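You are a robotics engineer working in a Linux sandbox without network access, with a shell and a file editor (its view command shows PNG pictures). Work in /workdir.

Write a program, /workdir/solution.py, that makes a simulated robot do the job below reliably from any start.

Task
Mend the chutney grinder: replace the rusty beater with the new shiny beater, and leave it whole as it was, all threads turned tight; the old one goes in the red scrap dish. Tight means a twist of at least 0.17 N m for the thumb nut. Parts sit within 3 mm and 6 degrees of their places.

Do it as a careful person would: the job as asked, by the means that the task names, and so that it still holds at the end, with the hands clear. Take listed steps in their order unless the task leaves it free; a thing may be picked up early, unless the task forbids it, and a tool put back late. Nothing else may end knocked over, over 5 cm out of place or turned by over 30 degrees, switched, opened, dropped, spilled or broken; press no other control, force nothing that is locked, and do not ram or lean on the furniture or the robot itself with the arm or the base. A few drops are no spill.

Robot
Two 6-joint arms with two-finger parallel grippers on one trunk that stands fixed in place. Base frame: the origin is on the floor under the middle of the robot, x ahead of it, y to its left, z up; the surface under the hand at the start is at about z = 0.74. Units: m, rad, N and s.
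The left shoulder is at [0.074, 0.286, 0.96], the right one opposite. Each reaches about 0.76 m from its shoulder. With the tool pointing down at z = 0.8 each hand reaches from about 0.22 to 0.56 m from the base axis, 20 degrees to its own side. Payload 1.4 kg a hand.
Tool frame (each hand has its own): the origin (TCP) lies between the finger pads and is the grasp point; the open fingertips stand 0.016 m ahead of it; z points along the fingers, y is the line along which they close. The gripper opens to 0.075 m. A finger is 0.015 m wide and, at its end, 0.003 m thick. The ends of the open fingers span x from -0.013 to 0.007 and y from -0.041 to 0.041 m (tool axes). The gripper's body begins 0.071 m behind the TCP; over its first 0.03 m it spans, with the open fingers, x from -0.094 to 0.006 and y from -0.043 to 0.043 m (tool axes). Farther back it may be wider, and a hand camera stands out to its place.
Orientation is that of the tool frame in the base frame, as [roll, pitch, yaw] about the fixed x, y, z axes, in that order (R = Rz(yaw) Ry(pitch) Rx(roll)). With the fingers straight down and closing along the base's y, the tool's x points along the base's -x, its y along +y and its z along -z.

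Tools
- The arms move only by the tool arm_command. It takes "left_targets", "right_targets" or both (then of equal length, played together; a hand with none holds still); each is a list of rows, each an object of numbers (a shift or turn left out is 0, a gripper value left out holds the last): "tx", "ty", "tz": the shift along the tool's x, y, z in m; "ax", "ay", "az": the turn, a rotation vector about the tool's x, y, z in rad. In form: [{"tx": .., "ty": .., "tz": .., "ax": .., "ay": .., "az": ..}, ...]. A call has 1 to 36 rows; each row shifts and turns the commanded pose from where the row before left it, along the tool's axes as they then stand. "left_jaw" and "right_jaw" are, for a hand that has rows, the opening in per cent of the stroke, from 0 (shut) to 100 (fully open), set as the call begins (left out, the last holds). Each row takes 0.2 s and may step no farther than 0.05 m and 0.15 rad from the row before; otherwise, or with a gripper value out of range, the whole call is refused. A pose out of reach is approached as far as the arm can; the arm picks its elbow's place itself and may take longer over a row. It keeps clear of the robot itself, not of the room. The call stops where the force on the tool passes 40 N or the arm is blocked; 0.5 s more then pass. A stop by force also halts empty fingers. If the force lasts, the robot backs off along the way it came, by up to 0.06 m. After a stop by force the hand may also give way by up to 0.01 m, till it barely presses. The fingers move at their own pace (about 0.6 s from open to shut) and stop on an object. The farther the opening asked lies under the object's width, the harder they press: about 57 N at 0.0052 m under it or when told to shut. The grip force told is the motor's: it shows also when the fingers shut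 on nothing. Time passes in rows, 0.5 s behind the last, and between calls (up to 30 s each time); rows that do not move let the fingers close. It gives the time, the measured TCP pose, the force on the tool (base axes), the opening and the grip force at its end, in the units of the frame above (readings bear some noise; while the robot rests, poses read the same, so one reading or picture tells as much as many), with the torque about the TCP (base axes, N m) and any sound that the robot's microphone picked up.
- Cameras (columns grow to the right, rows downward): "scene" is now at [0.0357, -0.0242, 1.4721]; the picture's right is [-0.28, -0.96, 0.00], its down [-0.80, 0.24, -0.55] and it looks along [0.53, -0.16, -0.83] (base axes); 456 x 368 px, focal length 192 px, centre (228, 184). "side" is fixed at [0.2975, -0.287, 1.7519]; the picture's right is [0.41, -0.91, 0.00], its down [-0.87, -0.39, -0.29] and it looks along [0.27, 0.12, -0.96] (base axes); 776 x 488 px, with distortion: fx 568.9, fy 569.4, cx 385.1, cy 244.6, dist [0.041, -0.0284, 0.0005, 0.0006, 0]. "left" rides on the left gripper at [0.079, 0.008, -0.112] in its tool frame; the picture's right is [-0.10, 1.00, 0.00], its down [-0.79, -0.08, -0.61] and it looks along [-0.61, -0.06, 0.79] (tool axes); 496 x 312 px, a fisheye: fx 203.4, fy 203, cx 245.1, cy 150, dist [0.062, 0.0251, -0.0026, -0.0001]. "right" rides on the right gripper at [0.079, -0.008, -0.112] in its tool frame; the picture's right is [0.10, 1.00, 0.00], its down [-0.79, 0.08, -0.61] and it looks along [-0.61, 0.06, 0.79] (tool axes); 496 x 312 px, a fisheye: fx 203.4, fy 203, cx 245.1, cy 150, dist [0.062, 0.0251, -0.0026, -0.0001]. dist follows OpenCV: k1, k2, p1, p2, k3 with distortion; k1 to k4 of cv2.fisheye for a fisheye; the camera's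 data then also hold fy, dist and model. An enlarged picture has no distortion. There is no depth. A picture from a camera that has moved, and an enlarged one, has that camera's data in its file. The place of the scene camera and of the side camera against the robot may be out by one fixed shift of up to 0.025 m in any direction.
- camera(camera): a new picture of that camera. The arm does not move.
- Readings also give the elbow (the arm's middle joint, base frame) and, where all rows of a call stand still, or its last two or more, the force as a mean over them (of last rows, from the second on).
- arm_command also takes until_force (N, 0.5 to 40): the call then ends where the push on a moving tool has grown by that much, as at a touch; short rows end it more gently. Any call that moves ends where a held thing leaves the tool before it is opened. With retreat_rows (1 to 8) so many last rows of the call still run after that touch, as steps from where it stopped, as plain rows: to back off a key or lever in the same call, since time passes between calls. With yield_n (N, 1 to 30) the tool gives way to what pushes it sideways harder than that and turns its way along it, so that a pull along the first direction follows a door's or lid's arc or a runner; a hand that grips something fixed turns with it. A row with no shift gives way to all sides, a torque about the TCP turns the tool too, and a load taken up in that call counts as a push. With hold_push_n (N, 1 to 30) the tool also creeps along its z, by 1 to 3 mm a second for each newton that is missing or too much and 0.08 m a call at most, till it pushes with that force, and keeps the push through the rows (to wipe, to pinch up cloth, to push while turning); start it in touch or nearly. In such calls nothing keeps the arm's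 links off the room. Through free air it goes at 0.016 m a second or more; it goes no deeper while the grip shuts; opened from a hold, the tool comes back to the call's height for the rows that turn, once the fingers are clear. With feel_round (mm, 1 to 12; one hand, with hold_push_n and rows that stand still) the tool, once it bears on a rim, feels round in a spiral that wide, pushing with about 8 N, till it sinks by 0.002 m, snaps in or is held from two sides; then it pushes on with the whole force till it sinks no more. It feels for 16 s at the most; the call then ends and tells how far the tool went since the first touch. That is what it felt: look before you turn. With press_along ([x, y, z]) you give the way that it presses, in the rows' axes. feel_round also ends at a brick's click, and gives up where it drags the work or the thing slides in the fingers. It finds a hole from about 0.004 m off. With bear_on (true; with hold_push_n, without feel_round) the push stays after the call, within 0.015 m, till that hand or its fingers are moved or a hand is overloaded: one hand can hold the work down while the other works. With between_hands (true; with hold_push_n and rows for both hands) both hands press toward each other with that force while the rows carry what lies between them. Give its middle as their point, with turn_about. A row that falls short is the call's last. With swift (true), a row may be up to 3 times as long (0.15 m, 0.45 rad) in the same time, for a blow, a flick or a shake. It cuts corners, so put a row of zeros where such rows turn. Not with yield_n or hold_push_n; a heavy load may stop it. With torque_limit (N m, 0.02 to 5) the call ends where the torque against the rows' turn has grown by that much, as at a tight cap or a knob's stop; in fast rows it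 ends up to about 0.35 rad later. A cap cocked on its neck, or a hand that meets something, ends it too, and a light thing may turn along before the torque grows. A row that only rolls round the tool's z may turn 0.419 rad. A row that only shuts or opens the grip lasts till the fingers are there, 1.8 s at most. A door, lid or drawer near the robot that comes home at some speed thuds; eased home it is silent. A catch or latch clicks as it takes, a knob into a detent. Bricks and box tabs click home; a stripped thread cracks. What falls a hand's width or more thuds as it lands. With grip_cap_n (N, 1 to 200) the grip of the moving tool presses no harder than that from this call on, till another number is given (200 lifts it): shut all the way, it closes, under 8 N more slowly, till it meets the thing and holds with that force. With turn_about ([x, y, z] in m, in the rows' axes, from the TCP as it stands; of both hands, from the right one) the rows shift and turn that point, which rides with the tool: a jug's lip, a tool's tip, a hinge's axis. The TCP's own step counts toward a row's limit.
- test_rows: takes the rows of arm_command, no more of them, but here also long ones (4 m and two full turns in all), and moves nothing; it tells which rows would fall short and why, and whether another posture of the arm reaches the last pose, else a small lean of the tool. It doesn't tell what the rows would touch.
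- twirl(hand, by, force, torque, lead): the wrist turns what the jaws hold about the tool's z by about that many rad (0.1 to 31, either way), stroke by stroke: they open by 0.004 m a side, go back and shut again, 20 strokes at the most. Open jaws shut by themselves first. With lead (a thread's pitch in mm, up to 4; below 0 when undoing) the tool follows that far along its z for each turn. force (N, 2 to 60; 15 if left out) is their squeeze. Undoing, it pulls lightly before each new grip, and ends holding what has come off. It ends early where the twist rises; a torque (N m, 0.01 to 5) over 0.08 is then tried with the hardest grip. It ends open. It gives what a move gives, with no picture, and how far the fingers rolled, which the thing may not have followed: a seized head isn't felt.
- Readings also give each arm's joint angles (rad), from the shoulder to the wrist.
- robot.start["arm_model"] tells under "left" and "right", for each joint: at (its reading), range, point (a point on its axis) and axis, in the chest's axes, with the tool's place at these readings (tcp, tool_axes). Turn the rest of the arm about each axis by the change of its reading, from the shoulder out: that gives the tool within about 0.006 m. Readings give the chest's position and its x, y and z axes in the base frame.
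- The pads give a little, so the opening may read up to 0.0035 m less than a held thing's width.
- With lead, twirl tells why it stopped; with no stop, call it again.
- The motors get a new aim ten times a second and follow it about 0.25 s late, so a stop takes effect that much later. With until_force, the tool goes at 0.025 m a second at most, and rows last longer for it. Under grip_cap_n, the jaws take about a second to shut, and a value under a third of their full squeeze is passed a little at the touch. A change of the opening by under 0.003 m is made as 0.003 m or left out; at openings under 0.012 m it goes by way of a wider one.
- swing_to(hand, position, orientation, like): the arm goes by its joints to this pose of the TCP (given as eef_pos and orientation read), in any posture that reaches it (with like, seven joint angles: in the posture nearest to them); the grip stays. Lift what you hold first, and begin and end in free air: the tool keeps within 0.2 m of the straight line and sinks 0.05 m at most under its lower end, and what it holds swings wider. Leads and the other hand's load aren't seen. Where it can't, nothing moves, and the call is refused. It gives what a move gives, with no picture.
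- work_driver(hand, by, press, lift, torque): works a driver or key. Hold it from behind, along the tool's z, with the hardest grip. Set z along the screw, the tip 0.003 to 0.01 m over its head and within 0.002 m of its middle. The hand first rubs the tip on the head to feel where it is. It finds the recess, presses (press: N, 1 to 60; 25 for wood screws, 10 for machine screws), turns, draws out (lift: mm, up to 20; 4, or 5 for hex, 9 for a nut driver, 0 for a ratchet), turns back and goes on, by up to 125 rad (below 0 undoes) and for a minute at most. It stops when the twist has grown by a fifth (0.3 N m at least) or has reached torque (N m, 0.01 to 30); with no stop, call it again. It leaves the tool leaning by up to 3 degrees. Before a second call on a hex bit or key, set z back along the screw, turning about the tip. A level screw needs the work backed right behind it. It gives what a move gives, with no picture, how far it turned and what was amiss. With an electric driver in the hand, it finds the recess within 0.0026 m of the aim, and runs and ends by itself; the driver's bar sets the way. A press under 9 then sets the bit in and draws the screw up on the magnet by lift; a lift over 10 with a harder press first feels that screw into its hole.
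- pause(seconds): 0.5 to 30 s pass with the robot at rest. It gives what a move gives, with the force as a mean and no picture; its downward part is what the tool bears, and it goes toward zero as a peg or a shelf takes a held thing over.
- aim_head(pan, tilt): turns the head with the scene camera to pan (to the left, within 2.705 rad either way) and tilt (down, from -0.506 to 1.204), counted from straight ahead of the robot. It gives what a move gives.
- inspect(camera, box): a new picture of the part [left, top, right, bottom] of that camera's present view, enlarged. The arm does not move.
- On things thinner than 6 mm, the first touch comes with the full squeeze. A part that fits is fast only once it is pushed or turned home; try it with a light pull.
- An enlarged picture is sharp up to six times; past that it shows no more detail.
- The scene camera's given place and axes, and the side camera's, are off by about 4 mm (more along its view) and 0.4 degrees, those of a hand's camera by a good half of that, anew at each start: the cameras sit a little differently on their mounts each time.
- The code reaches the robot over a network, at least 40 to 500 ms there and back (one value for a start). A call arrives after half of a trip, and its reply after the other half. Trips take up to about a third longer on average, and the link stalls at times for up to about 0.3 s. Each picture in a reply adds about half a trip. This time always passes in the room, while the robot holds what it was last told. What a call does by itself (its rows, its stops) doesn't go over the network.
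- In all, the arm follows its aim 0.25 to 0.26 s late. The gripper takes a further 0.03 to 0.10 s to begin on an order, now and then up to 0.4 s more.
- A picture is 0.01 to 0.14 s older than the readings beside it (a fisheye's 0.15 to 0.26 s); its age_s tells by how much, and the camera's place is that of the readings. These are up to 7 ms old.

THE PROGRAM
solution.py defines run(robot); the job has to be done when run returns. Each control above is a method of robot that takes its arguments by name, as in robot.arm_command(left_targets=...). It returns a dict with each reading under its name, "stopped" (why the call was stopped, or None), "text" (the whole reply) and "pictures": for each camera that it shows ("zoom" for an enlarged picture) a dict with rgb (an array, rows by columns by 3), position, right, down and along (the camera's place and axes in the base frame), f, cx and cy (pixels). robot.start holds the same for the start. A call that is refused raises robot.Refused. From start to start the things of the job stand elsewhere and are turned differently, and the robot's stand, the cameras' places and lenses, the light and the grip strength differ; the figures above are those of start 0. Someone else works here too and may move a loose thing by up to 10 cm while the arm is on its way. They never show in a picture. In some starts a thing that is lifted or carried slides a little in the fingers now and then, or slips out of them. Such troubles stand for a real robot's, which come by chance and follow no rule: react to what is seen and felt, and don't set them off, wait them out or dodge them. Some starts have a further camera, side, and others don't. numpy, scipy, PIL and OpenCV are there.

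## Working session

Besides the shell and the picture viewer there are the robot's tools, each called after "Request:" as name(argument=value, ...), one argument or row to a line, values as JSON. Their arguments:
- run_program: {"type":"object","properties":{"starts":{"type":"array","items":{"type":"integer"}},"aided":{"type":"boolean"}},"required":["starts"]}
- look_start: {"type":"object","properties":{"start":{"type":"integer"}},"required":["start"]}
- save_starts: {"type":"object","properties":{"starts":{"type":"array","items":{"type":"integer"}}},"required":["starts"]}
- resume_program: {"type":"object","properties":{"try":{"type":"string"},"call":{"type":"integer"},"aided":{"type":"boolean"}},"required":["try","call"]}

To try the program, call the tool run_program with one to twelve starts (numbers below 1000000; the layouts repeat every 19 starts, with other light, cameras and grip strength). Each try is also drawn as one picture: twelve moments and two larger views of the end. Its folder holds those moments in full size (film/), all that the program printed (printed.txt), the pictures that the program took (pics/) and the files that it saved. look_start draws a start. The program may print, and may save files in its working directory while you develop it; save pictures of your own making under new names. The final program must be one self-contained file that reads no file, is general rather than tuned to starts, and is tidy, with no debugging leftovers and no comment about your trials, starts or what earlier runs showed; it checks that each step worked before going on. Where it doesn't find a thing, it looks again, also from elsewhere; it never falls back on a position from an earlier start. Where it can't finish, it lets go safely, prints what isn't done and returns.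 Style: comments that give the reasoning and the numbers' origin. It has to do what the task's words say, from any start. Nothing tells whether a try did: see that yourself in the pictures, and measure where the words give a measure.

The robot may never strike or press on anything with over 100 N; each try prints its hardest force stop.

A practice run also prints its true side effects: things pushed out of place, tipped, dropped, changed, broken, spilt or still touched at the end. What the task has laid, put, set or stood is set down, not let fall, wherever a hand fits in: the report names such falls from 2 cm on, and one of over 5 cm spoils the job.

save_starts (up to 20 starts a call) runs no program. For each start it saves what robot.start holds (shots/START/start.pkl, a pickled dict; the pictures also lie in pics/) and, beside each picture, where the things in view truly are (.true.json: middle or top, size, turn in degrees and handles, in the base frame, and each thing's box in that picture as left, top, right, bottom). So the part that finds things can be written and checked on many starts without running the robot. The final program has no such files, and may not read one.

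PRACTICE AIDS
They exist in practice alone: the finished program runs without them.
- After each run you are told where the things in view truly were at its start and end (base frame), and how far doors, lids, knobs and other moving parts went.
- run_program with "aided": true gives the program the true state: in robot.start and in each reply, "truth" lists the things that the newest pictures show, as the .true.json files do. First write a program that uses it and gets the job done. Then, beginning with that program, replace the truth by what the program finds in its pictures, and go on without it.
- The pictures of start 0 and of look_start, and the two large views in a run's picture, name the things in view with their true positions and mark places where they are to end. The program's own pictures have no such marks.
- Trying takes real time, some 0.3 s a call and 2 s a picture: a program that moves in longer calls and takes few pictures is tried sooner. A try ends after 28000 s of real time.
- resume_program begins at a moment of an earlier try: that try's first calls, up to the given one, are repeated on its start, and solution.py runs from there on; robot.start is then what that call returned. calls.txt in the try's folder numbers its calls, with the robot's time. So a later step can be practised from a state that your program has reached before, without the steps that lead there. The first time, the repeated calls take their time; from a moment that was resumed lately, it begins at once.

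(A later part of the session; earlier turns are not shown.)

View /tmp/m.png

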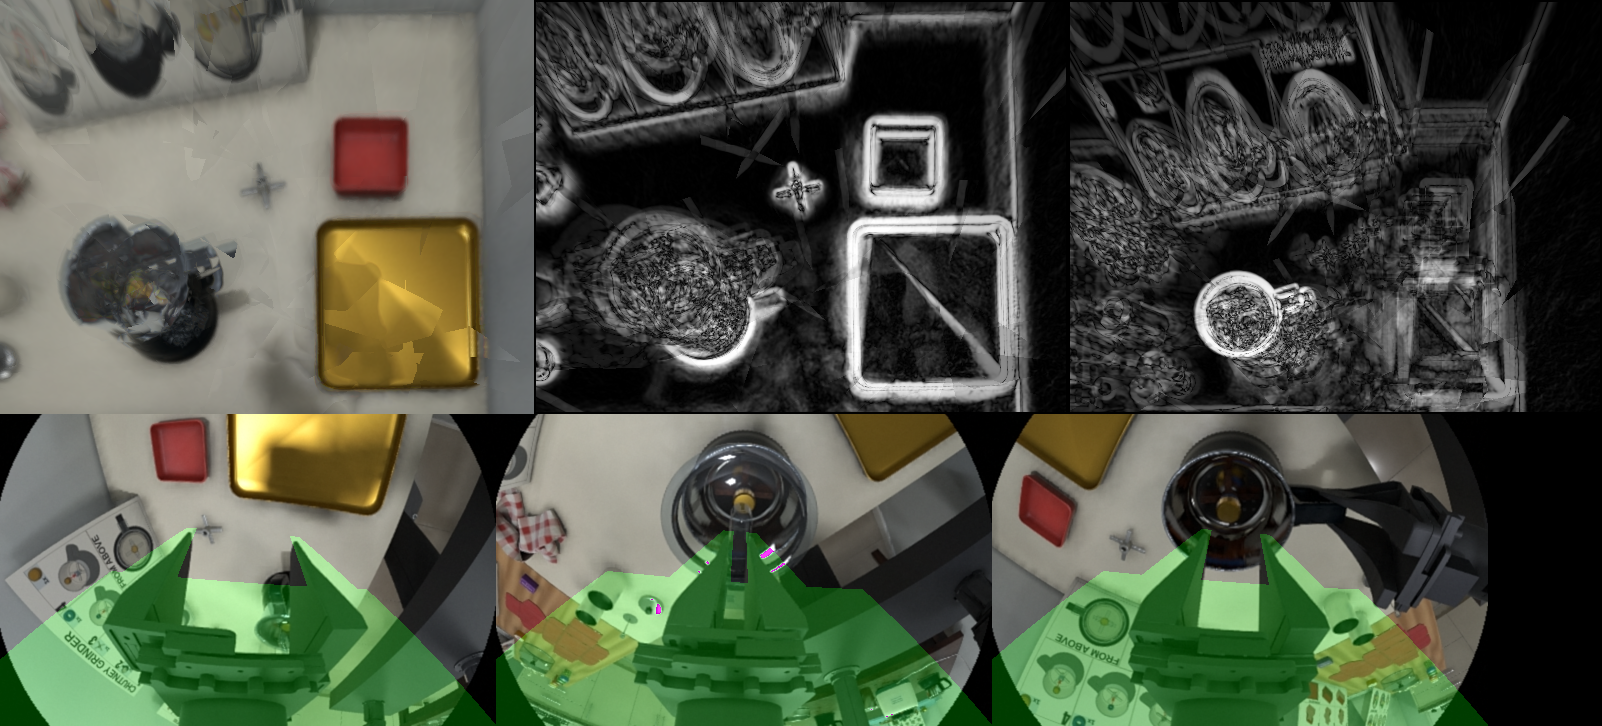

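```bash
cd /workdir; ls; ls src dev runs
```

```text
dev
pics
runs
shots
solution.py
src
start0
tab.py
dev:
__pycache__
base.py
build.sh
cam.py
devlib.py
e1.py
e2.py
e3.py
e4.py
e5.py
e6.py
e7.py
e8.py
fit.py
kin.py
lay.py
lib.py
mont.py
o.sh
sfm.py

runs:
002_start0
003_start0
004_start0
005_start0
006_start0
007_start0
008_start0
008_start13
008_start16
008_start18
008_start4
008_start5
009_start4
010_start4
011_start4
012_start4
013_start4
014_start4
015_start4
016_start4
017_start5
018_start5
019_start5
020_start5

src:
p1_geom.py
p2_calib.py
p3_arm.py
p4_sight.py
p5_moves.py
```

```bash
cd /workdir; cat src/p1_geom.py src/p2_calib.py
```

```text
import cv2
import numpy as np
from scipy import ndimage
from scipy.optimize import least_squares
from scipy.spatial.transform import Rotation

UP = np.array([0.0, 0.0, 1.0])
SIDE = {"left": 1, "right": -1}
TABLE_Z = 0.74


class Failed(Exception):
    """A step could not be done; the text says which."""


# ---------------------------------------------------------------- geometry

def turn(vector):
    return Rotation.from_rotvec(vector).as_matrix()


def turn_of(matrix):
    return Rotation.from_matrix(matrix).as_rotvec()


def rot_x(a):
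    c, s = np.cos(a), np.sin(a)
    return np.array([[1, 0, 0], [0, c, -s], [0, s, c]])


def rot_y(a):
    c, s = np.cos(a), np.sin(a)
    return np.array([[c, 0, s], [0, 1, 0], [-s, 0, c]])


def rot_z(a):
    c, s = np.cos(a), np.sin(a)
    return np.array([[c, -s, 0], [s, c, 0], [0, 0, 1]])


def wrap(a, period=2 * np.pi):
    return (a + period / 2) % period - period / 2


def heading(a):
    return np.array([np.cos(a), np.sin(a), 0.0])


def at_height(p, z):
    return np.array([p[0], p[1], z])


def flat_distance(p, q):
    return float(np.hypot(p[0] - q[0], p[1] - q[1]))


HANGING = np.diag([-1.0, 1.0, -1.0])


def down(yaw, lean=0.0):
    """Fingers down, the hand's camera looking along `yaw`; `lean` swings the fingertips that way."""
    return rot_z(yaw) @ rot_y(-lean) @ HANGING


def yaw_of(R):
    """The yaw of down() that has the same closing line as R."""
    return np.arctan2(-R[0, 1], R[1, 1])


# Link lengths and joint ranges are those of robot.start["arm_model"], with the joints set straight.
UPPER_ARM, FOREARM, WRIST = 0.264, np.array([0.245, 0.0, 0.06]), np.array([0.0, 0.0, -0.074])
WRIST_TO_TCP = np.array([0.0439, 0.0, 0.1663])
JOINT_LOW = np.array([-2.58, -1.53, 0.035, -1.536, 0.035, -2.059])
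JOINT_HIGH = np.array([3.01, 2.059, 3.05, 1.536, 3.10, 2.059])


def shoulder(hand):
    return np.array([0.06, 0.3 * SIDE[hand], 0.96])


def forward(hand, q):
    """Tool pose at the six joint angles q."""
    s = SIDE[hand]
    R = rot_z(-s * q[0])
    p = shoulder(hand) + 0.02 * R[:, 0]
    R = R @ rot_y(q[1])
    p = p + UPPER_ARM * R[:, 2]
    R = R @ rot_y(q[2] - np.pi / 2)
    p = p + R @ FOREARM
    R = R @ rot_y(q[3] - np.pi / 2)
    p = p + R @ WRIST
    R = R @ rot_x(s * (q[4] - np.pi / 2)) @ rot_z(s * q[5]) @ HANGING
    return p + R @ WRIST_TO_TCP, R


def inverse(hand, p, R):
    """Joint angles (elbow up) for a tool pose, or None if the arm is too short."""
    s = SIDE[hand]
    wrist = p - R @ WRIST_TO_TCP - shoulder(hand)
    swing = np.arctan2(wrist[1], wrist[0])
    M = rot_z(-swing) @ R @ HANGING
    pitch = np.arctan2(M[0, 2], M[2, 2])
    side = -np.arcsin(np.clip(M[1, 2], -1, 1))
    roll = np.arctan2(M[1, 0], M[1, 1])
    end = rot_z(-swing) @ wrist - [0.02, 0, 0] - rot_y(pitch) @ WRIST
    span = np.hypot(end[0], end[2])
    cosine = (UPPER_ARM ** 2 + span ** 2 - FOREARM @ FOREARM) / (2 * UPPER_ARM * span)
    if abs(cosine) > 1:
        return None
    upper = np.arctan2(end[0], end[2]) - np.arccos(cosine)
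    fore = end - UPPER_ARM * np.array([np.sin(upper), 0, np.cos(upper)])
    fore = np.arctan2(FOREARM[2], FOREARM[0]) - np.arctan2(fore[2], fore[0])
    return np.array([-s * swing, upper, fore - upper + np.pi / 2, pitch - fore + np.pi / 2,
                     np.pi / 2 + s * side, s * roll])


# ---------------------------------------------------------------- pictures

class View:
    """A picture with its lens and its camera's pose (the columns of R: right, down, along)."""

    def __init__(self, picture):
        self.rgb = np.ascontiguousarray(picture["rgb"])
        self.f = np.array([picture["f"], picture.get("fy", picture["f"])], float)
        self.c = np.array([picture["cx"], picture["cy"]], float)
        self.k = np.array(picture["dist"], float) if picture.get("model") == "fisheye" else None
        u, _, v = np.linalg.svd(np.array([picture[a] for a in ("right", "down", "along")], float).T)
        self.p, self.R = np.array(picture["position"], float), u @ v
        self.size = np.array(self.rgb.shape[1::-1])

    def project(self, points):
        """Picture coordinates, counted from the corner of the first pixel."""
        x = (np.asarray(points, float) - self.p) @ self.R
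        if self.k is None:
            return self.c + self.f * x[..., :2] / np.maximum(x[..., 2:], 1e-6)
        r = np.maximum(np.hypot(x[..., 0], x[..., 1]), 1e-9)
        angle = np.minimum(np.arctan2(r, x[..., 2]), 1.6)
        angle = angle * np.polyval([*self.k[::-1], 1], angle ** 2)
        return self.c + self.f * x[..., :2] * (angle / r)[..., None]

    def bearings(self, pixels):
        """Unit rays in the camera's own axes."""
        x = (np.asarray(pixels, float) - self.c) / self.f
        r = np.maximum(np.hypot(x[..., 0], x[..., 1]), 1e-9)
        if self.k is None:
            angle = np.arctan(r)
        else:
            angle = r.copy()
            for _ in range(8):
                slope = np.polyval([*(self.k * [3, 5, 7, 9])[::-1], 1], angle ** 2)
                angle = angle - (angle * np.polyval([*self.k[::-1], 1], angle ** 2) - r) / slope
        return np.concatenate([x * (np.sin(angle) / r)[..., None], np.cos(angle)[..., None]], -1)

    def on_level(self, pixels, z):
        """Where the rays through these pixels meet the level z."""
        rays = self.bearings(pixels) @ self.R.T
        return self.p + rays * ((z - self.p[2]) / rays[..., 2])[..., None]

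    def inside(self, pixels, border=2):
        return np.all((pixels > border) & (pixels < self.size - border), axis=-1)

    def sample(self, image, pixels):
        """Values of an image of this view's size at picture coordinates (any array shape)."""
        flat = (pixels.reshape(-1, 2) - 0.5).astype(np.float32)
        padded = np.zeros((-(-len(flat) // 1000) * 1000, 2), np.float32)
        padded[:len(flat)] = flat
        values = cv2.remap(image, padded.reshape(-1, 1000, 2), None, cv2.INTER_LINEAR,
                           borderMode=cv2.BORDER_REPLICATE)
        return values.reshape(len(padded), -1)[:len(flat)].reshape(pixels.shape[:-1] + image.shape[2:])


# ---------------------------------------------------------------- the arm's own errors

class ArmErrors:
    """What lies between the motors' readings and the true hand.

    The readings are out by a constant angle at each joint, which tilts the hand by several
    degrees, and the camera sits a little off its stated mount. Both show in how the room moves
    through the hand's pictures, so they are fitted to corner points seen from a dozen poses.
    """

    def __init__(self, hand, tool, view):
        self.hand = hand
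        p, R = tool
        self.mount = (R.T @ (view.p - p), R.T @ view.R)
        self.x = np.zeros(12)       # six joint offsets, the camera's shift, the camera's turn
        self.shift = np.zeros(3)    # brings the fitted frame back onto the base frame

    def joints_of(self, view):
        R = view.R @ self.mount[1].T
        return inverse(self.hand, view.p - R @ self.mount[0], R)

    def camera_in_tool(self, x=None):
        x = self.x if x is None else x
        return self.mount[0] + x[6:9], turn(x[9:12]) @ self.mount[1]

    def camera(self, q, x):
        p, R = forward(self.hand, q + x[:6])
        place, axes = self.camera_in_tool(x)
        return p + R @ place + self.shift, R @ axes

    def tool(self, q):
        p, R = forward(self.hand, q + self.x[:6])
        return p + self.shift, R

    def joints_for(self, p, R):
        q = inverse(self.hand, p - self.shift, R)
        return None if q is None else q - self.x[:6]

    def place(self, view):
        """Puts a view of this hand's camera where the camera truly was."""
        if not hasattr(view, "q"):
            view.q = self.joints_of(view)
        view.p, view.R = self.camera(view.q, self.x)
        view.tool = self.tool(view.q)
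        return view

    # Expected sizes: the first joint's offset only turns the whole frame and is left alone; the
    # camera's mount is good to about 2.5 mm and 0.25 degrees; the gears' play is near 0.12 degrees.
    SPREAD = np.array([1e-5, 0.015, 0.015, 0.1, 0.1, 0.1] + [0.0025] * 3 + [0.004] * 3)
    PLAY = 0.002

    def fit(self, views):
        """Fits the errors; returns the number of sightings that agree with the fit."""
        for view in views:
            self.place(view)
        points = [corner_points(view) for view in views]
        pairs = match_points(points)
        if len(pairs) < 200:
            return 0
        rays = np.concatenate([view.bearings(p[0]) for view, p in zip(views, points)])
        owner = np.concatenate([np.full(len(p[0]), i) for i, p in enumerate(points)])
        pairs = pairs[self._fit_pairs(views, rays, owner, pairs)]
        used, track = link_tracks(pairs, owner)
        if len(used) < 200:
            return 0
        agreeing = self._adjust(views, rays[used], owner[used], track)
        # The errors are smallest at the fingertips in the middle of the work space, so the fitted
        # frame is moved to agree with the readings there.
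        q = inverse(self.hand, np.array([0.38, 0.15 * SIDE[self.hand], 0.87]), down(-0.4 * SIDE[self.hand]))
        self.shift = forward(self.hand, q)[0] - forward(self.hand, q + self.x[:6])[0]
        for view in views:
            self.place(view)
        return agreeing

    def _fit_pairs(self, views, rays, owner, pairs):
        """First fit: two rays to one point lie in one plane with the line between the cameras."""
        i, j = owner[pairs[:, 0]], owner[pairs[:, 1]]

        def misfit(offsets):
            poses = [self.camera(view.q, np.r_[0, offsets, np.zeros(6)]) for view in views]
            places, axes = np.array([p for p, _ in poses]), np.array([R for _, R in poses])
            d = np.einsum("nij,nj->ni", axes[owner], rays)
            line = places[j] - places[i]
            line /= np.linalg.norm(line, axis=1, keepdims=True) + 1e-9
            return np.einsum("ni,ni->n", np.cross(d[pairs[:, 0]], d[pairs[:, 1]]), line)

        offsets = np.zeros(5)
        for scale in (0.04, 0.012, 0.004):
            offsets = least_squares(lambda o: np.r_[misfit(o), 0.02 * o / self.SPREAD[1:6]], offsets,
                                    loss="cauchy", f_scale=scale, x_scale=0.01, max_nfev=15).x
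        self.x = np.r_[0, offsets, np.zeros(6)]
        return np.abs(misfit(offsets)) < 0.012

    def _adjust(self, views, rays, owner, track):
        """Bundle adjustment of the errors, each picture's play and the points (Gauss-Newton)."""
        n, m = len(views), track.max() + 1
        spread = np.r_[self.SPREAD, np.full(6 * n, self.PLAY)]
        x = np.r_[self.x, np.zeros(6 * n)]
        points = None
        for scale in (0.01, 0.007, 0.005, 0.003, 0.002, 0.002, 0.0015, 0.0015, 0.0015, 0.0015):
            places, axes, slopes = np.zeros((n, 3)), np.zeros((n, 3, 3)), np.zeros((n, 6, len(x)))
            for i, view in enumerate(views):
                q = view.q + x[12 + 6 * i:18 + 6 * i]
                places[i], axes[i] = self.camera(q, x[:12])
                for k in range(12):
                    p, R = self.camera(q, x[:12] + 1e-6 * np.eye(12)[k])
                    slopes[i, :, k] = np.r_[turn_of(R @ axes[i].T), p - places[i]] / 1e-6
                slopes[i, :, 12 + 6 * i:18 + 6 * i] = slopes[i, :, :6]
            d = np.einsum("nij,nj->ni", axes[owner], rays)
            if points is None:
                across = np.eye(3) - d[:, :, None] * d[:, None, :]
                sums = sum_by(track, np.einsum("nij,nj->ni", across, places[owner]), m)
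                points = np.linalg.solve(sum_by(track, across, m) + 1e-9 * np.eye(3), sums[..., None])[..., 0]
            sight = points[track] - places[owner]
            length = np.linalg.norm(sight, axis=1)
            sight /= length[:, None]
            error = np.linalg.norm(sight - d, axis=1)
            weight = 1 / np.sqrt(1 + (error / scale) ** 2) / 0.0015 * (error < 6 * scale) * (length > 0.1)
            by_point = (np.eye(3) - sight[:, :, None] * sight[:, None, :]) / length[:, None, None]
            by_pose = np.concatenate([np.cross(d[:, None, :], -np.eye(3)), -by_point], 2)
            by_x = by_pose @ slopes[owner] * weight[:, None, None]
            by_point *= weight[:, None, None]
            misfit = (sight - d) * weight[:, None]
            # The points are eliminated first (Schur complement), which leaves a small dense system.
            to_point = by_point.transpose(0, 2, 1)
            inverse_pp = np.linalg.inv(sum_by(track, to_point @ by_point, m) + 4 * np.eye(3))
            mixed = sum_by(track, to_point @ by_x, m)
            pull = sum_by(track, np.einsum("nij,nj->ni", to_point, misfit), m)
            flat, reduced = by_x.reshape(-1, len(x)), (inverse_pp @ mixed).reshape(-1, len(x))
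            normal = flat.T @ flat - mixed.reshape(-1, len(x)).T @ reduced + np.diag(spread ** -2.0)
            step = -np.linalg.solve(normal, flat.T @ misfit.ravel() - reduced.T @ pull.ravel() + x / spread ** 2)
            x += step
            points -= np.einsum("nij,nj->ni", inverse_pp, pull + mixed @ step)
        self.x = x[:12]
        self.debug = dict(play=x[12:].reshape(n, 6), sd=np.sqrt(np.diag(np.linalg.inv(normal)))[:12], err=np.median(error), cnt=np.bincount(owner[error < 0.004], minlength=n), points=points)  # DEV
        return int((error < 0.004).sum())


def sum_by(index, values, count):
    total = np.zeros((count,) + values.shape[1:])
    np.add.at(total, index, values)
    return total


def corner_points(view):
    grey = cv2.cvtColor(view.rgb, cv2.COLOR_RGB2GRAY)
    grey = np.clip(grey * (170 / max(np.percentile(grey, 90), 20)), 0, 255).astype(np.uint8)
    grey = cv2.resize(grey, None, fx=1.5, fy=1.5, interpolation=cv2.INTER_CUBIC)
    sift = cv2.SIFT_create(1500, contrastThreshold=0.015, enable_precise_upscale=True)
    keys, looks = sift.detectAndCompute(grey, None)
    if looks is None:
        return np.zeros((0, 2)), np.zeros((0, 128), np.float32)
    small = np.array([k.size < 14 for k in keys])       # large blobs are placed too vaguely
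    pixels = (np.array([k.pt for k in keys]) + 0.5) / 1.5
    return pixels[small], np.sqrt(looks / (looks.sum(1, keepdims=True) + 1e-6))[small]


def match_points(points):
    """Pairs of point numbers (counted through all pictures) that look alike and like no other."""
    first = np.cumsum([0] + [len(p[0]) for p in points])
    pairs = [np.zeros((0, 2), int)]
    for i, (pixels_i, looks_i) in enumerate(points):
        for j, (pixels_j, looks_j) in enumerate(points[:i]):
            if min(len(pixels_i), len(pixels_j)) < 10:
                continue
            likeness = looks_i @ looks_j.T
            a = np.arange(len(likeness))
            b = likeness.argmax(1)
            good = likeness.argmax(0)[b] == a
            best = likeness[a, b]
            likeness[a, b] = 0
            good &= 1 - best < 0.6 * (1 - likeness.max(1))
            good &= np.linalg.norm(pixels_i - pixels_j[b], axis=1) > 3      # the gripper rides along
            pairs.append(np.stack([first[i] + a[good], first[j] + b[good]], 1))
    return np.concatenate(pairs)


def link_tracks(pairs, owner):
    """Chains pairs into tracks of three or more sightings, at most one from each picture."""
    label = np.arange(len(owner))
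    while np.any(label[pairs[:, 0]] != label[pairs[:, 1]]):
        low = label[pairs].min(1)
        np.minimum.at(label, pairs[:, 0], low)
        np.minimum.at(label, pairs[:, 1], low)
    size = np.bincount(label, minlength=len(owner))
    pictures = np.bincount(np.unique(np.stack([label, owner], 1), axis=0)[:, 0], minlength=len(owner))
    used = np.nonzero((size[label] >= 3) & (size[label] == pictures[label]))[0]
    return used, np.unique(label[used], return_inverse=True)[1]
```

```bash
cd /workdir; cat src/p3_arm.py src/p4_sight.py src/p5_moves.py; cat dev/devlib.py dev/build.sh dev/o.sh
```

```text
# ---------------------------------------------------------------- moving an arm

STILL = {"tx": 0.0}


def read_pose(reply, hand):
    return (np.array(reply[hand + "_eef_pos"], float),
            Rotation.from_euler("xyz", reply[hand + "_orientation"]).as_matrix())


def between(a, b, share):
    return a[0] + share * (b[0] - a[0]), a[1] @ turn(share * turn_of(a[1].T @ b[1]))


def pieces(a, b, step, angle):
    return int(max(1, np.ceil(np.linalg.norm(b[0] - a[0]) / step),
                   np.ceil(np.linalg.norm(turn_of(a[1].T @ b[1])) / angle)))


def rows_between(a, b):
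    """Rows for arm_command from pose a to pose b, inside its limits of 0.05 m and 0.15 rad a row."""
    n = pieces(a, b, 0.048, 0.145)
    rows = []
    for i in range(n):
        (p0, R0), (p1, R1) = between(a, b, i / n), between(a, b, (i + 1) / n)
        values = np.r_[R0.T @ (p1 - p0), turn_of(R0.T @ R1)]
        rows.append(dict(zip(("tx", "ty", "tz", "ax", "ay", "az"), map(float, values))))
    return rows


class Arm:
    """One arm, driven in true coordinates. p and R are its aim; pose() tells where it has got to."""

    def __init__(self, robot, hand):
        self.robot, self.hand, self.side = robot, hand, SIDE[hand]
        self.reply = robot.start
        self.errors = ArmErrors(hand, read_pose(robot.start, hand), View(robot.start["pictures"][hand]))
        self.aim_here()

    # ------------------------------------------------------------ readings

    def pose(self):
        raw = read_pose(self.reply, self.hand)
        q = inverse(self.hand, *raw)
        if q is None:       # only noise can put a reading beyond the stretched arm
            q = np.array(self.reply[self.hand + "_joint angles"])[[0, 1, 3, 4, 5, 6]]
        return self.errors.tool(q)

    def aim_here(self):
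        """After a call that stopped early the robot's own aim is where the hand stands."""
        self.command = read_pose(self.reply, self.hand)
        self.p, self.R = self.pose()

    @property
    def width(self):
        return self.reply[self.hand + "_width"]

    @property
    def force(self):
        return np.array(self.reply.get(self.hand + "_mean force", self.reply[self.hand + "_ft_force"]))

    @property
    def torque(self):
        return np.array(self.reply[self.hand + "_torque"])

    def margin(self, p, R):
        """How far the nearest joint stays from its stop at this pose (rad); negative if out of reach."""
        q = self.errors.joints_for(np.asarray(p, float), R)
        if q is None:
            return -1.0
        # The stops hold for the readings and for the true angles alike. The elbow is straight at
        # 0.24 rad; under 0.5 rad the arm wanders by centimetres and friction reads as a large force.
        both = np.array([q, q + self.errors.x[:6]])
        return float(min((both - JOINT_LOW).min(), (JOINT_HIGH - both).min(), both[:, 2].min() - 0.5))

    def azimuth(self, p):
        base = shoulder(self.hand)
        return np.arctan2(p[1] - base[1], p[0] - base[0])

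    # ------------------------------------------------------------ motion

    def _send(self, rows, jaw=None, **options):
        if jaw is not None:
            options[self.hand + "_jaw"] = float(np.clip(jaw / 0.075 * 100, 0, 100))
        for first in range(0, len(rows), 36):
            self.reply = self.robot.arm_command(**{self.hand + "_targets": rows[first:first + 36]}, **options)
            log_call(self, rows[first:first + 36], options)  # DEV
            if self.reply["stopped"] or "out of reach" in self.reply["text"]:
                self.aim_here()
                return False
        return True

    def _rows_through(self, joint_path):
        rows = []
        for q in joint_path:
            command = forward(self.hand, q)
            rows += rows_between(self.command, command)
            self.command = command
        return rows

    def _joints(self, p, R):
        q = self.errors.joints_for(p, R)
        if q is None or min((q - JOINT_LOW).min(), (JOINT_HIGH - q).min()) < -0.01:
            raise Failed(f"the {self.hand} hand can't reach {np.round(p, 3)}")
        return np.clip(q, JOINT_LOW + 0.002, JOINT_HIGH - 0.002)

    def move(self, p=None, R=None, step=0.025, angle=0.12, rest=0, **options):
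        """Straight move of the aim; False if the call was stopped on the way."""
        goal = (self.p if p is None else np.array(p, float), self.R if R is None else R)
        start = (self.p, self.R)
        n = pieces(start, goal, step, angle)
        path = [self._joints(*between(start, goal, (i + 1) / n)) for i in range(n)]
        self.p, self.R = goal
        return self._send(self._rows_through(path) + [STILL] * rest, **options)

    def swing(self, p, R, rest=0, **options):
        """Move by the joints, for free air: unlike a straight line, it can't run into a joint's stop."""
        p = np.array(p, float)
        a, b = inverse(self.hand, *self.command), self._joints(p, R)
        if a is None:
            a = np.array(self.reply[self.hand + "_joint angles"])[[0, 1, 3, 4, 5, 6]]
        n = max(pieces((self.p, self.R), (p, R), 0.03, 0.13), int(np.abs(b - a).max() / 0.13) + 1)
        self.p, self.R = p, R
        return self._send(self._rows_through([a + (b - a) * (i + 1) / n for i in range(n)]) + [STILL] * rest,
                          **options)

    def settle(self, within=0.0006, tries=4):
        """Friction leaves the hand up to 3 mm off its aim; in free air, nudges it the rest of the way."""
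        for _ in range(tries):
            p, R = self.pose()
            miss, twist = self.p - p, turn_of(self.R @ R.T)
            if np.linalg.norm(miss) < within and np.linalg.norm(twist) < 0.012:
                return
            share = 1.0 if np.linalg.norm(miss) > 0.004 else 0.75
            nudged = (self.command[0] + share * miss, turn(share * twist) @ self.command[1])
            if not self._send(rows_between(self.command, nudged) + [STILL]):
                return

    def grip(self, opening, **options):
        self._send([STILL] * 3, jaw=opening, **options)
        return self.width

    # ------------------------------------------------------------ looking

    def look(self):
        view = self.errors.place(View(self.robot.camera(camera=self.hand)["pictures"][self.hand]))
        view.opening = self.width
        log_view(self, view)  # DEV
        return view

    # Poses for fitting the arm's errors: distance and bearing (toward the robot's middle) from the
    # arm's base, height, and the hand's yaw (from that bearing), lean and sideways tilt. Between them
    # they turn every joint well; all keep 0.06 m over the jar's lid and look at the table.
    SURVEY = [(0.24, 0.05, 0.99, 0.0, 0.0, 0.0), (0.40, 0.05, 0.97, -0.5, 0.35, 0.0),
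              (0.44, 0.15, 0.96, 0.5, 0.3, -0.3), (0.38, 0.10, 0.96, 1.4, 0.0, -0.2),
              (0.22, 0.30, 0.96, 0.9, -0.2, 0.0), (0.25, 0.70, 0.97, 0.1, 0.0, 0.35),
              (0.38, 0.75, 0.96, 0.4, 0.15, 0.0), (0.42, 0.60, 0.96, -0.5, 0.3, 0.3),
              (0.38, 0.65, 0.96, -1.5, 0.0, 0.2), (0.24, 0.75, 0.96, -1.1, -0.25, 0.0),
              (0.30, 0.40, 1.02, -0.4, 0.3, -0.35), (0.33, 0.35, 0.96, 0.0, 0.0, 0.0)]

    def survey(self):
        """Pictures of the table from all the survey poses."""
        views = []
        for distance, bearing, z, yaw, lean, tilt in self.SURVEY:
            bearing *= -self.side
            p = at_height(shoulder(self.hand) + distance * heading(bearing), z)
            R = down(bearing - self.side * yaw, lean) @ rot_x(self.side * tilt)
            if self.margin(p, R) > 0 and self.swing(p, R, rest=2):
                views.append(self.look())
        return views

    def park(self):
        self.swing(np.array([0.27, 0.31 * self.side, 1.0]), down(0.0))


# ---------------------------------------------------------------- finding things by their edges

def hidden_by_gripper(view, points):
    """Which points lie behind the fingers or the gripper's body as the hand's camera sees them."""
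    p, R = view.tool
    eye, ray = (view.p - p) @ R, (points - view.p) @ R
    # The fingers' near faces lie about in the tool's plane x = 0.005 and widen toward the body.
    share = (eye[0] - 0.005) / np.maximum(-ray[..., 0], 1e-6)
    y, z = np.abs(eye[1] + share * ray[..., 1]), eye[2] + share * ray[..., 2]
    finger = (z < 0.021) & (y > view.opening / 2 - 0.002) & (y < view.opening / 2 + 0.008 + 0.45 * (0.016 - z))
    return (share < 1.05) & (finger | (z < -0.035) & (y < 0.06 - 0.45 * z))


class Sheet:
    """A level piece of the room, as pictures look when they are laid flat on it."""

    def __init__(self, low, high, step):
        self.low, self.step = np.array(low[:2], float), step
        self.x, self.y = (np.arange(a, b + step / 2, step) for a, b in zip(low[:2], high[:2]))

    def points(self, z):
        return np.stack(np.broadcast_arrays(self.x[:, None], self.y[None, :], z), -1)

    def lay(self, view, z):
        """The picture on the level z, and where it shows that level."""
        points = self.points(z)
        pixels = view.project(points)
        shown = view.inside(pixels, 3) & ((points - view.p) @ view.R[:, 2] > 0.45 * np.linalg.norm(points - view.p, axis=-1))
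        shown &= ~hidden_by_gripper(view, points)
        blur = 0.4 * self.step * view.f[0] / np.linalg.norm(points[len(self.x) // 2, len(self.y) // 2] - view.p)
        return view.sample(cv2.GaussianBlur(view.rgb.astype(np.float32), (0, 0), max(blur, 0.5)), pixels), shown

    def colours(self, views, z):
        """The median over the views: what stands over or under the level drops out."""
        laid = [self.lay(view, z) for view in views]
        stack = np.sort([np.where(shown[..., None], image, np.inf) for image, shown in laid], 0)
        count = sum(shown for _, shown in laid)
        middle = np.take_along_axis(stack, (count // 2)[None, ..., None], 0)[0]
        return np.where(count[..., None] > 0, middle, 0).astype(np.float32), count

    def edges(self, views, z):
        """Mean edge direction as a complex number of the doubled angle; 1 is a sure edge in all views."""
        total, weights = 0, 0
        for view in views:
            image, shown = self.lay(view, z)
            image = cv2.GaussianBlur(np.log(image + 25), (0, 0), 0.8)
            slope = cv2.Sobel(image, -1, 0, 1, scale=0.125) + 1j * cv2.Sobel(image, -1, 1, 0, scale=0.125)
            nearness = (0.2 / np.linalg.norm(self.points(z) - view.p, axis=-1)) ** 2
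            weight = ndimage.binary_erosion(shown, iterations=2) * nearness / nearness.max()
            total = total + weight * (slope ** 2).sum(-1) / ((np.abs(slope) ** 2).sum(-1) + 0.025 ** 2)
            weights = weights + weight
        return (total / (weights + 0.1 + 0.1 * np.max(weights))).astype(np.complex64)


# ---------------------------------------------------------------- ways to take hold of the jar

class JarGrip:
    """A hold on the jar: by the lid's fin, or by the outer bar of the handle."""

    def __init__(self, arm, on_handle, flip, lean):
        self.arm, self.on_handle, self.flip, self.lean = arm, on_handle, flip, lean

    def pose(self, centre, yaw):
        # The fin stands from z 0.862 to 0.884; the handle's bar is 0.105 m from the axis.
        p = at_height(centre + 0.105 * heading(yaw), 0.822) if self.on_handle else at_height(centre, 0.882)
        return p, down(yaw + self.flip, self.lean)

    def margin(self, centre, yaw, back=0.0):
        p, R = self.pose(centre, yaw)
        return self.arm.margin(p - back * R[:, 2], R)


def plan_jar_moves(arms, start, goal):
    """Slides the jar from pose to pose (centre, yaw) in as few holds as the joints allow.

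    Returns a list of (grip, centre, yaw). The jar keeps to the straight line; how far it has
    turned at each change of hold is searched on a grid.
    """
    grips = [JarGrip(arm, False, flip, lean) for arm in arms for flip in (0, np.pi)
             for lean in (0.0, 0.25, -0.25, 0.5, -0.5)]
    grips += [JarGrip(arm, True, np.pi, lean) for arm in arms for lean in (0.75, 1.05)]
    nodes = np.array([(i, j) for i in range(7) for j in range(13)])
    poses = [(start[0] + (goal[0] - start[0]) * i / 6, start[1] + (goal[1] - start[1]) * j / 12) for i, j in nodes]
    held = np.array([[grip.margin(*pose) for pose in poses] for grip in grips])
    clear = np.array([[grip.margin(*pose, back=0.03) for pose in poses] for grip in grips])
    line = np.rint(nodes[:, None, None] + (nodes[None, :, None] - nodes[:, None, None])
                   * np.linspace(0, 1, 13)[:, None]).astype(int) @ [13, 1]
    room = np.minimum(held[:, line].min(-1), np.minimum(clear[:, :, None], clear[:, None, :]))
    # More than 0.15 rad of room gains nothing; beyond that an upright hand on the fin is surest.
    room = np.minimum(room, 0.15) - np.array([0.02 * abs(g.lean) + 0.02 * g.on_handle for g in grips])[:, None, None]
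    choice, room = room.argmax(0), room.max(0)
    best, routes = room[0], [[0, n] for n in range(len(nodes))]
    for wanted in (0.05, 0.03, 0.0):
        if best[-1] > wanted:
            return [(grips[choice[a, b]], *poses[b]) for a, b in zip(routes[-1], routes[-1][1:])]
        through = np.minimum(best[:, None], room)
        best, routes = through.max(0), [routes[m] + [n] for n, m in enumerate(through.argmax(0))]
    raise Failed("the jar stands where no hand can take hold of it")


import os, sys, pickle, time
np.set_printoptions(precision=4, suppress=True, linewidth=220)
_OUT = open('out.txt', 'w', buffering=1) if os.path.exists('.link') else sys.stdout
_NCALL = [0]
def dbg(*a):
    print(*a, file=_OUT)
def log_call(arm, rows, options):
    r = arm.reply; h = arm.hand; p, R = arm.pose()
    if rows:
        with open('cmds.pkl', 'ab') as f: pickle.dump((r['t'], h, None if r['stopped'] else (arm.command, arm.p, arm.R)), f)
    extra = [l for l in r['text'].split('\n') if not l.startswith(('left_', 'right_', 'chest', 'head', 't:')) and 'joints allow' not in l and 'stops so far' not in l]
    dbg('  .', h[0], 't%.1f' % r['t'], 'n%d' % len(rows), {k.replace(h + '_', ''): (round(v, 2) if isinstance(v, float) else v) for k, v in options.items()} or '', p, 'e', ((p - arm.p) * 1000).round(1), np.degrees(turn_of(R @ arm.R.T)).round(1), 'F', arm.force.round(1), 'T', arm.torque, 'w', arm.width, 'g', r[h + '_grip_force'], extra or '')
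_NV = [0]
def log_view(arm, view, tag=''):
    _NV[0] += 1
    os.makedirs('views', exist_ok=True)
    view.num = _NV[0]; view.hand = arm.hand; view.width = arm.width
    pickle.dump(view.__dict__, open('views/%03d.pkl' % _NV[0], 'wb'))
    dbg('  view', _NV[0], tag)
def load_view(f):
    v = View.__new__(View); v.__dict__.update(pickle.load(open(f, 'rb'))); v.opening = v.width; return v
def survey_views(n, hand, run='008'):
    out = []
    for d in pickle.load(open('/workdir/runs/%s_start%d/cal.pkl' % (run, n), 'rb'))[hand]['V']:
        v = View.__new__(View); v.__dict__.update(d); v.opening = 0.075; out.append(v)
    return out
def truth(robot, names=None, cam='side'):
    r = robot.camera(camera=cam)
    T = {t['name']: t for t in r.get('truth', [])}
    if names:
        dbg('    truth', *[(n, T[n].get('centre'), T[n].get('yaw'), T[n].get('tilt')) for n in names if n in T])
    return T
def cached_arms(robot, f):
    D = pickle.load(open(f, 'rb')); A = {}
    for h in SIDE:
        a = A[h] = Arm.__new__(Arm); a.robot, a.hand, a.side, a.reply = robot, h, SIDE[h], robot.start
        a.errors = ArmErrors.__new__(ArmErrors); a.errors.__dict__.update(D[h]['E']); a.aim_here()
    return A
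def zoom(arm, P, half=45):
    c = View(pickle.load(open('/workdir/shots/0/start.pkl', 'rb'))['pictures'][arm.hand]); c.p, c.R = (lambda p, R, m: (p + R @ m[0], R @ m[1]))(*arm.pose(), arm.errors.camera_in_tool())
    u = c.project(np.array(P, float))
    box = [int(v) for v in (max(u[0] - half, 0), max(u[1] - half, 0), min(u[0] + half, 496), min(u[1] + half, 312))]
    v = arm.errors.place(View(arm.robot.inspect(camera=arm.hand, box=box)['pictures']['zoom'])); log_view(arm, v); return v

def resume_arms(robot, cal, run):
    A = cached_arms(robot, cal)
    if os.path.exists('/workdir/runs/%s/cmds.pkl' % run):
      with open('/workdir/runs/%s/cmds.pkl' % run, 'rb') as f, open('cmds.pkl', 'ab') as g:
        while True:
            try: e = pickle.load(f)
            except EOFError: break
            if e[0] > robot.start['t'] + 0.05: break
            pickle.dump(e, g); a = A[e[1]]
            if e[2]: a.command, a.p, a.R = e[2]
            else: a.aim_here()
    return A['left'], A['right']
def tr(robot, *names, cam='right'):
    T = truth(robot, None, cam)
    dbg('   T', *['%s %s y%d t%d;' % (n.split()[-1], T[n]['centre'], T[n]['yaw'], T[n]['tilt']) if n in T else n + ' unseen' for n in names], '| hand')
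    return T
#!/bin/bash
# build.sh [extra files]: library parts + dev helpers + extra
cd /workdir; cat src/p[0-9]*.py dev/devlib.py "$@" > solution.py; cat src/p[0-9]*.py dev/devlib.py > dev/lib.py
#!/bin/bash
# o.sh [grep pattern]: out.txt of the last run
cd /workdir; d=$(ls -d runs/* | tail -1); echo $d; if [ -n "$1" ]; then grep -E "$1" $d/out.txt | cut -c1-${2:-200}; else cut -c1-200 $d/out.txt; fi; tail -1 $d/calls.txt
```

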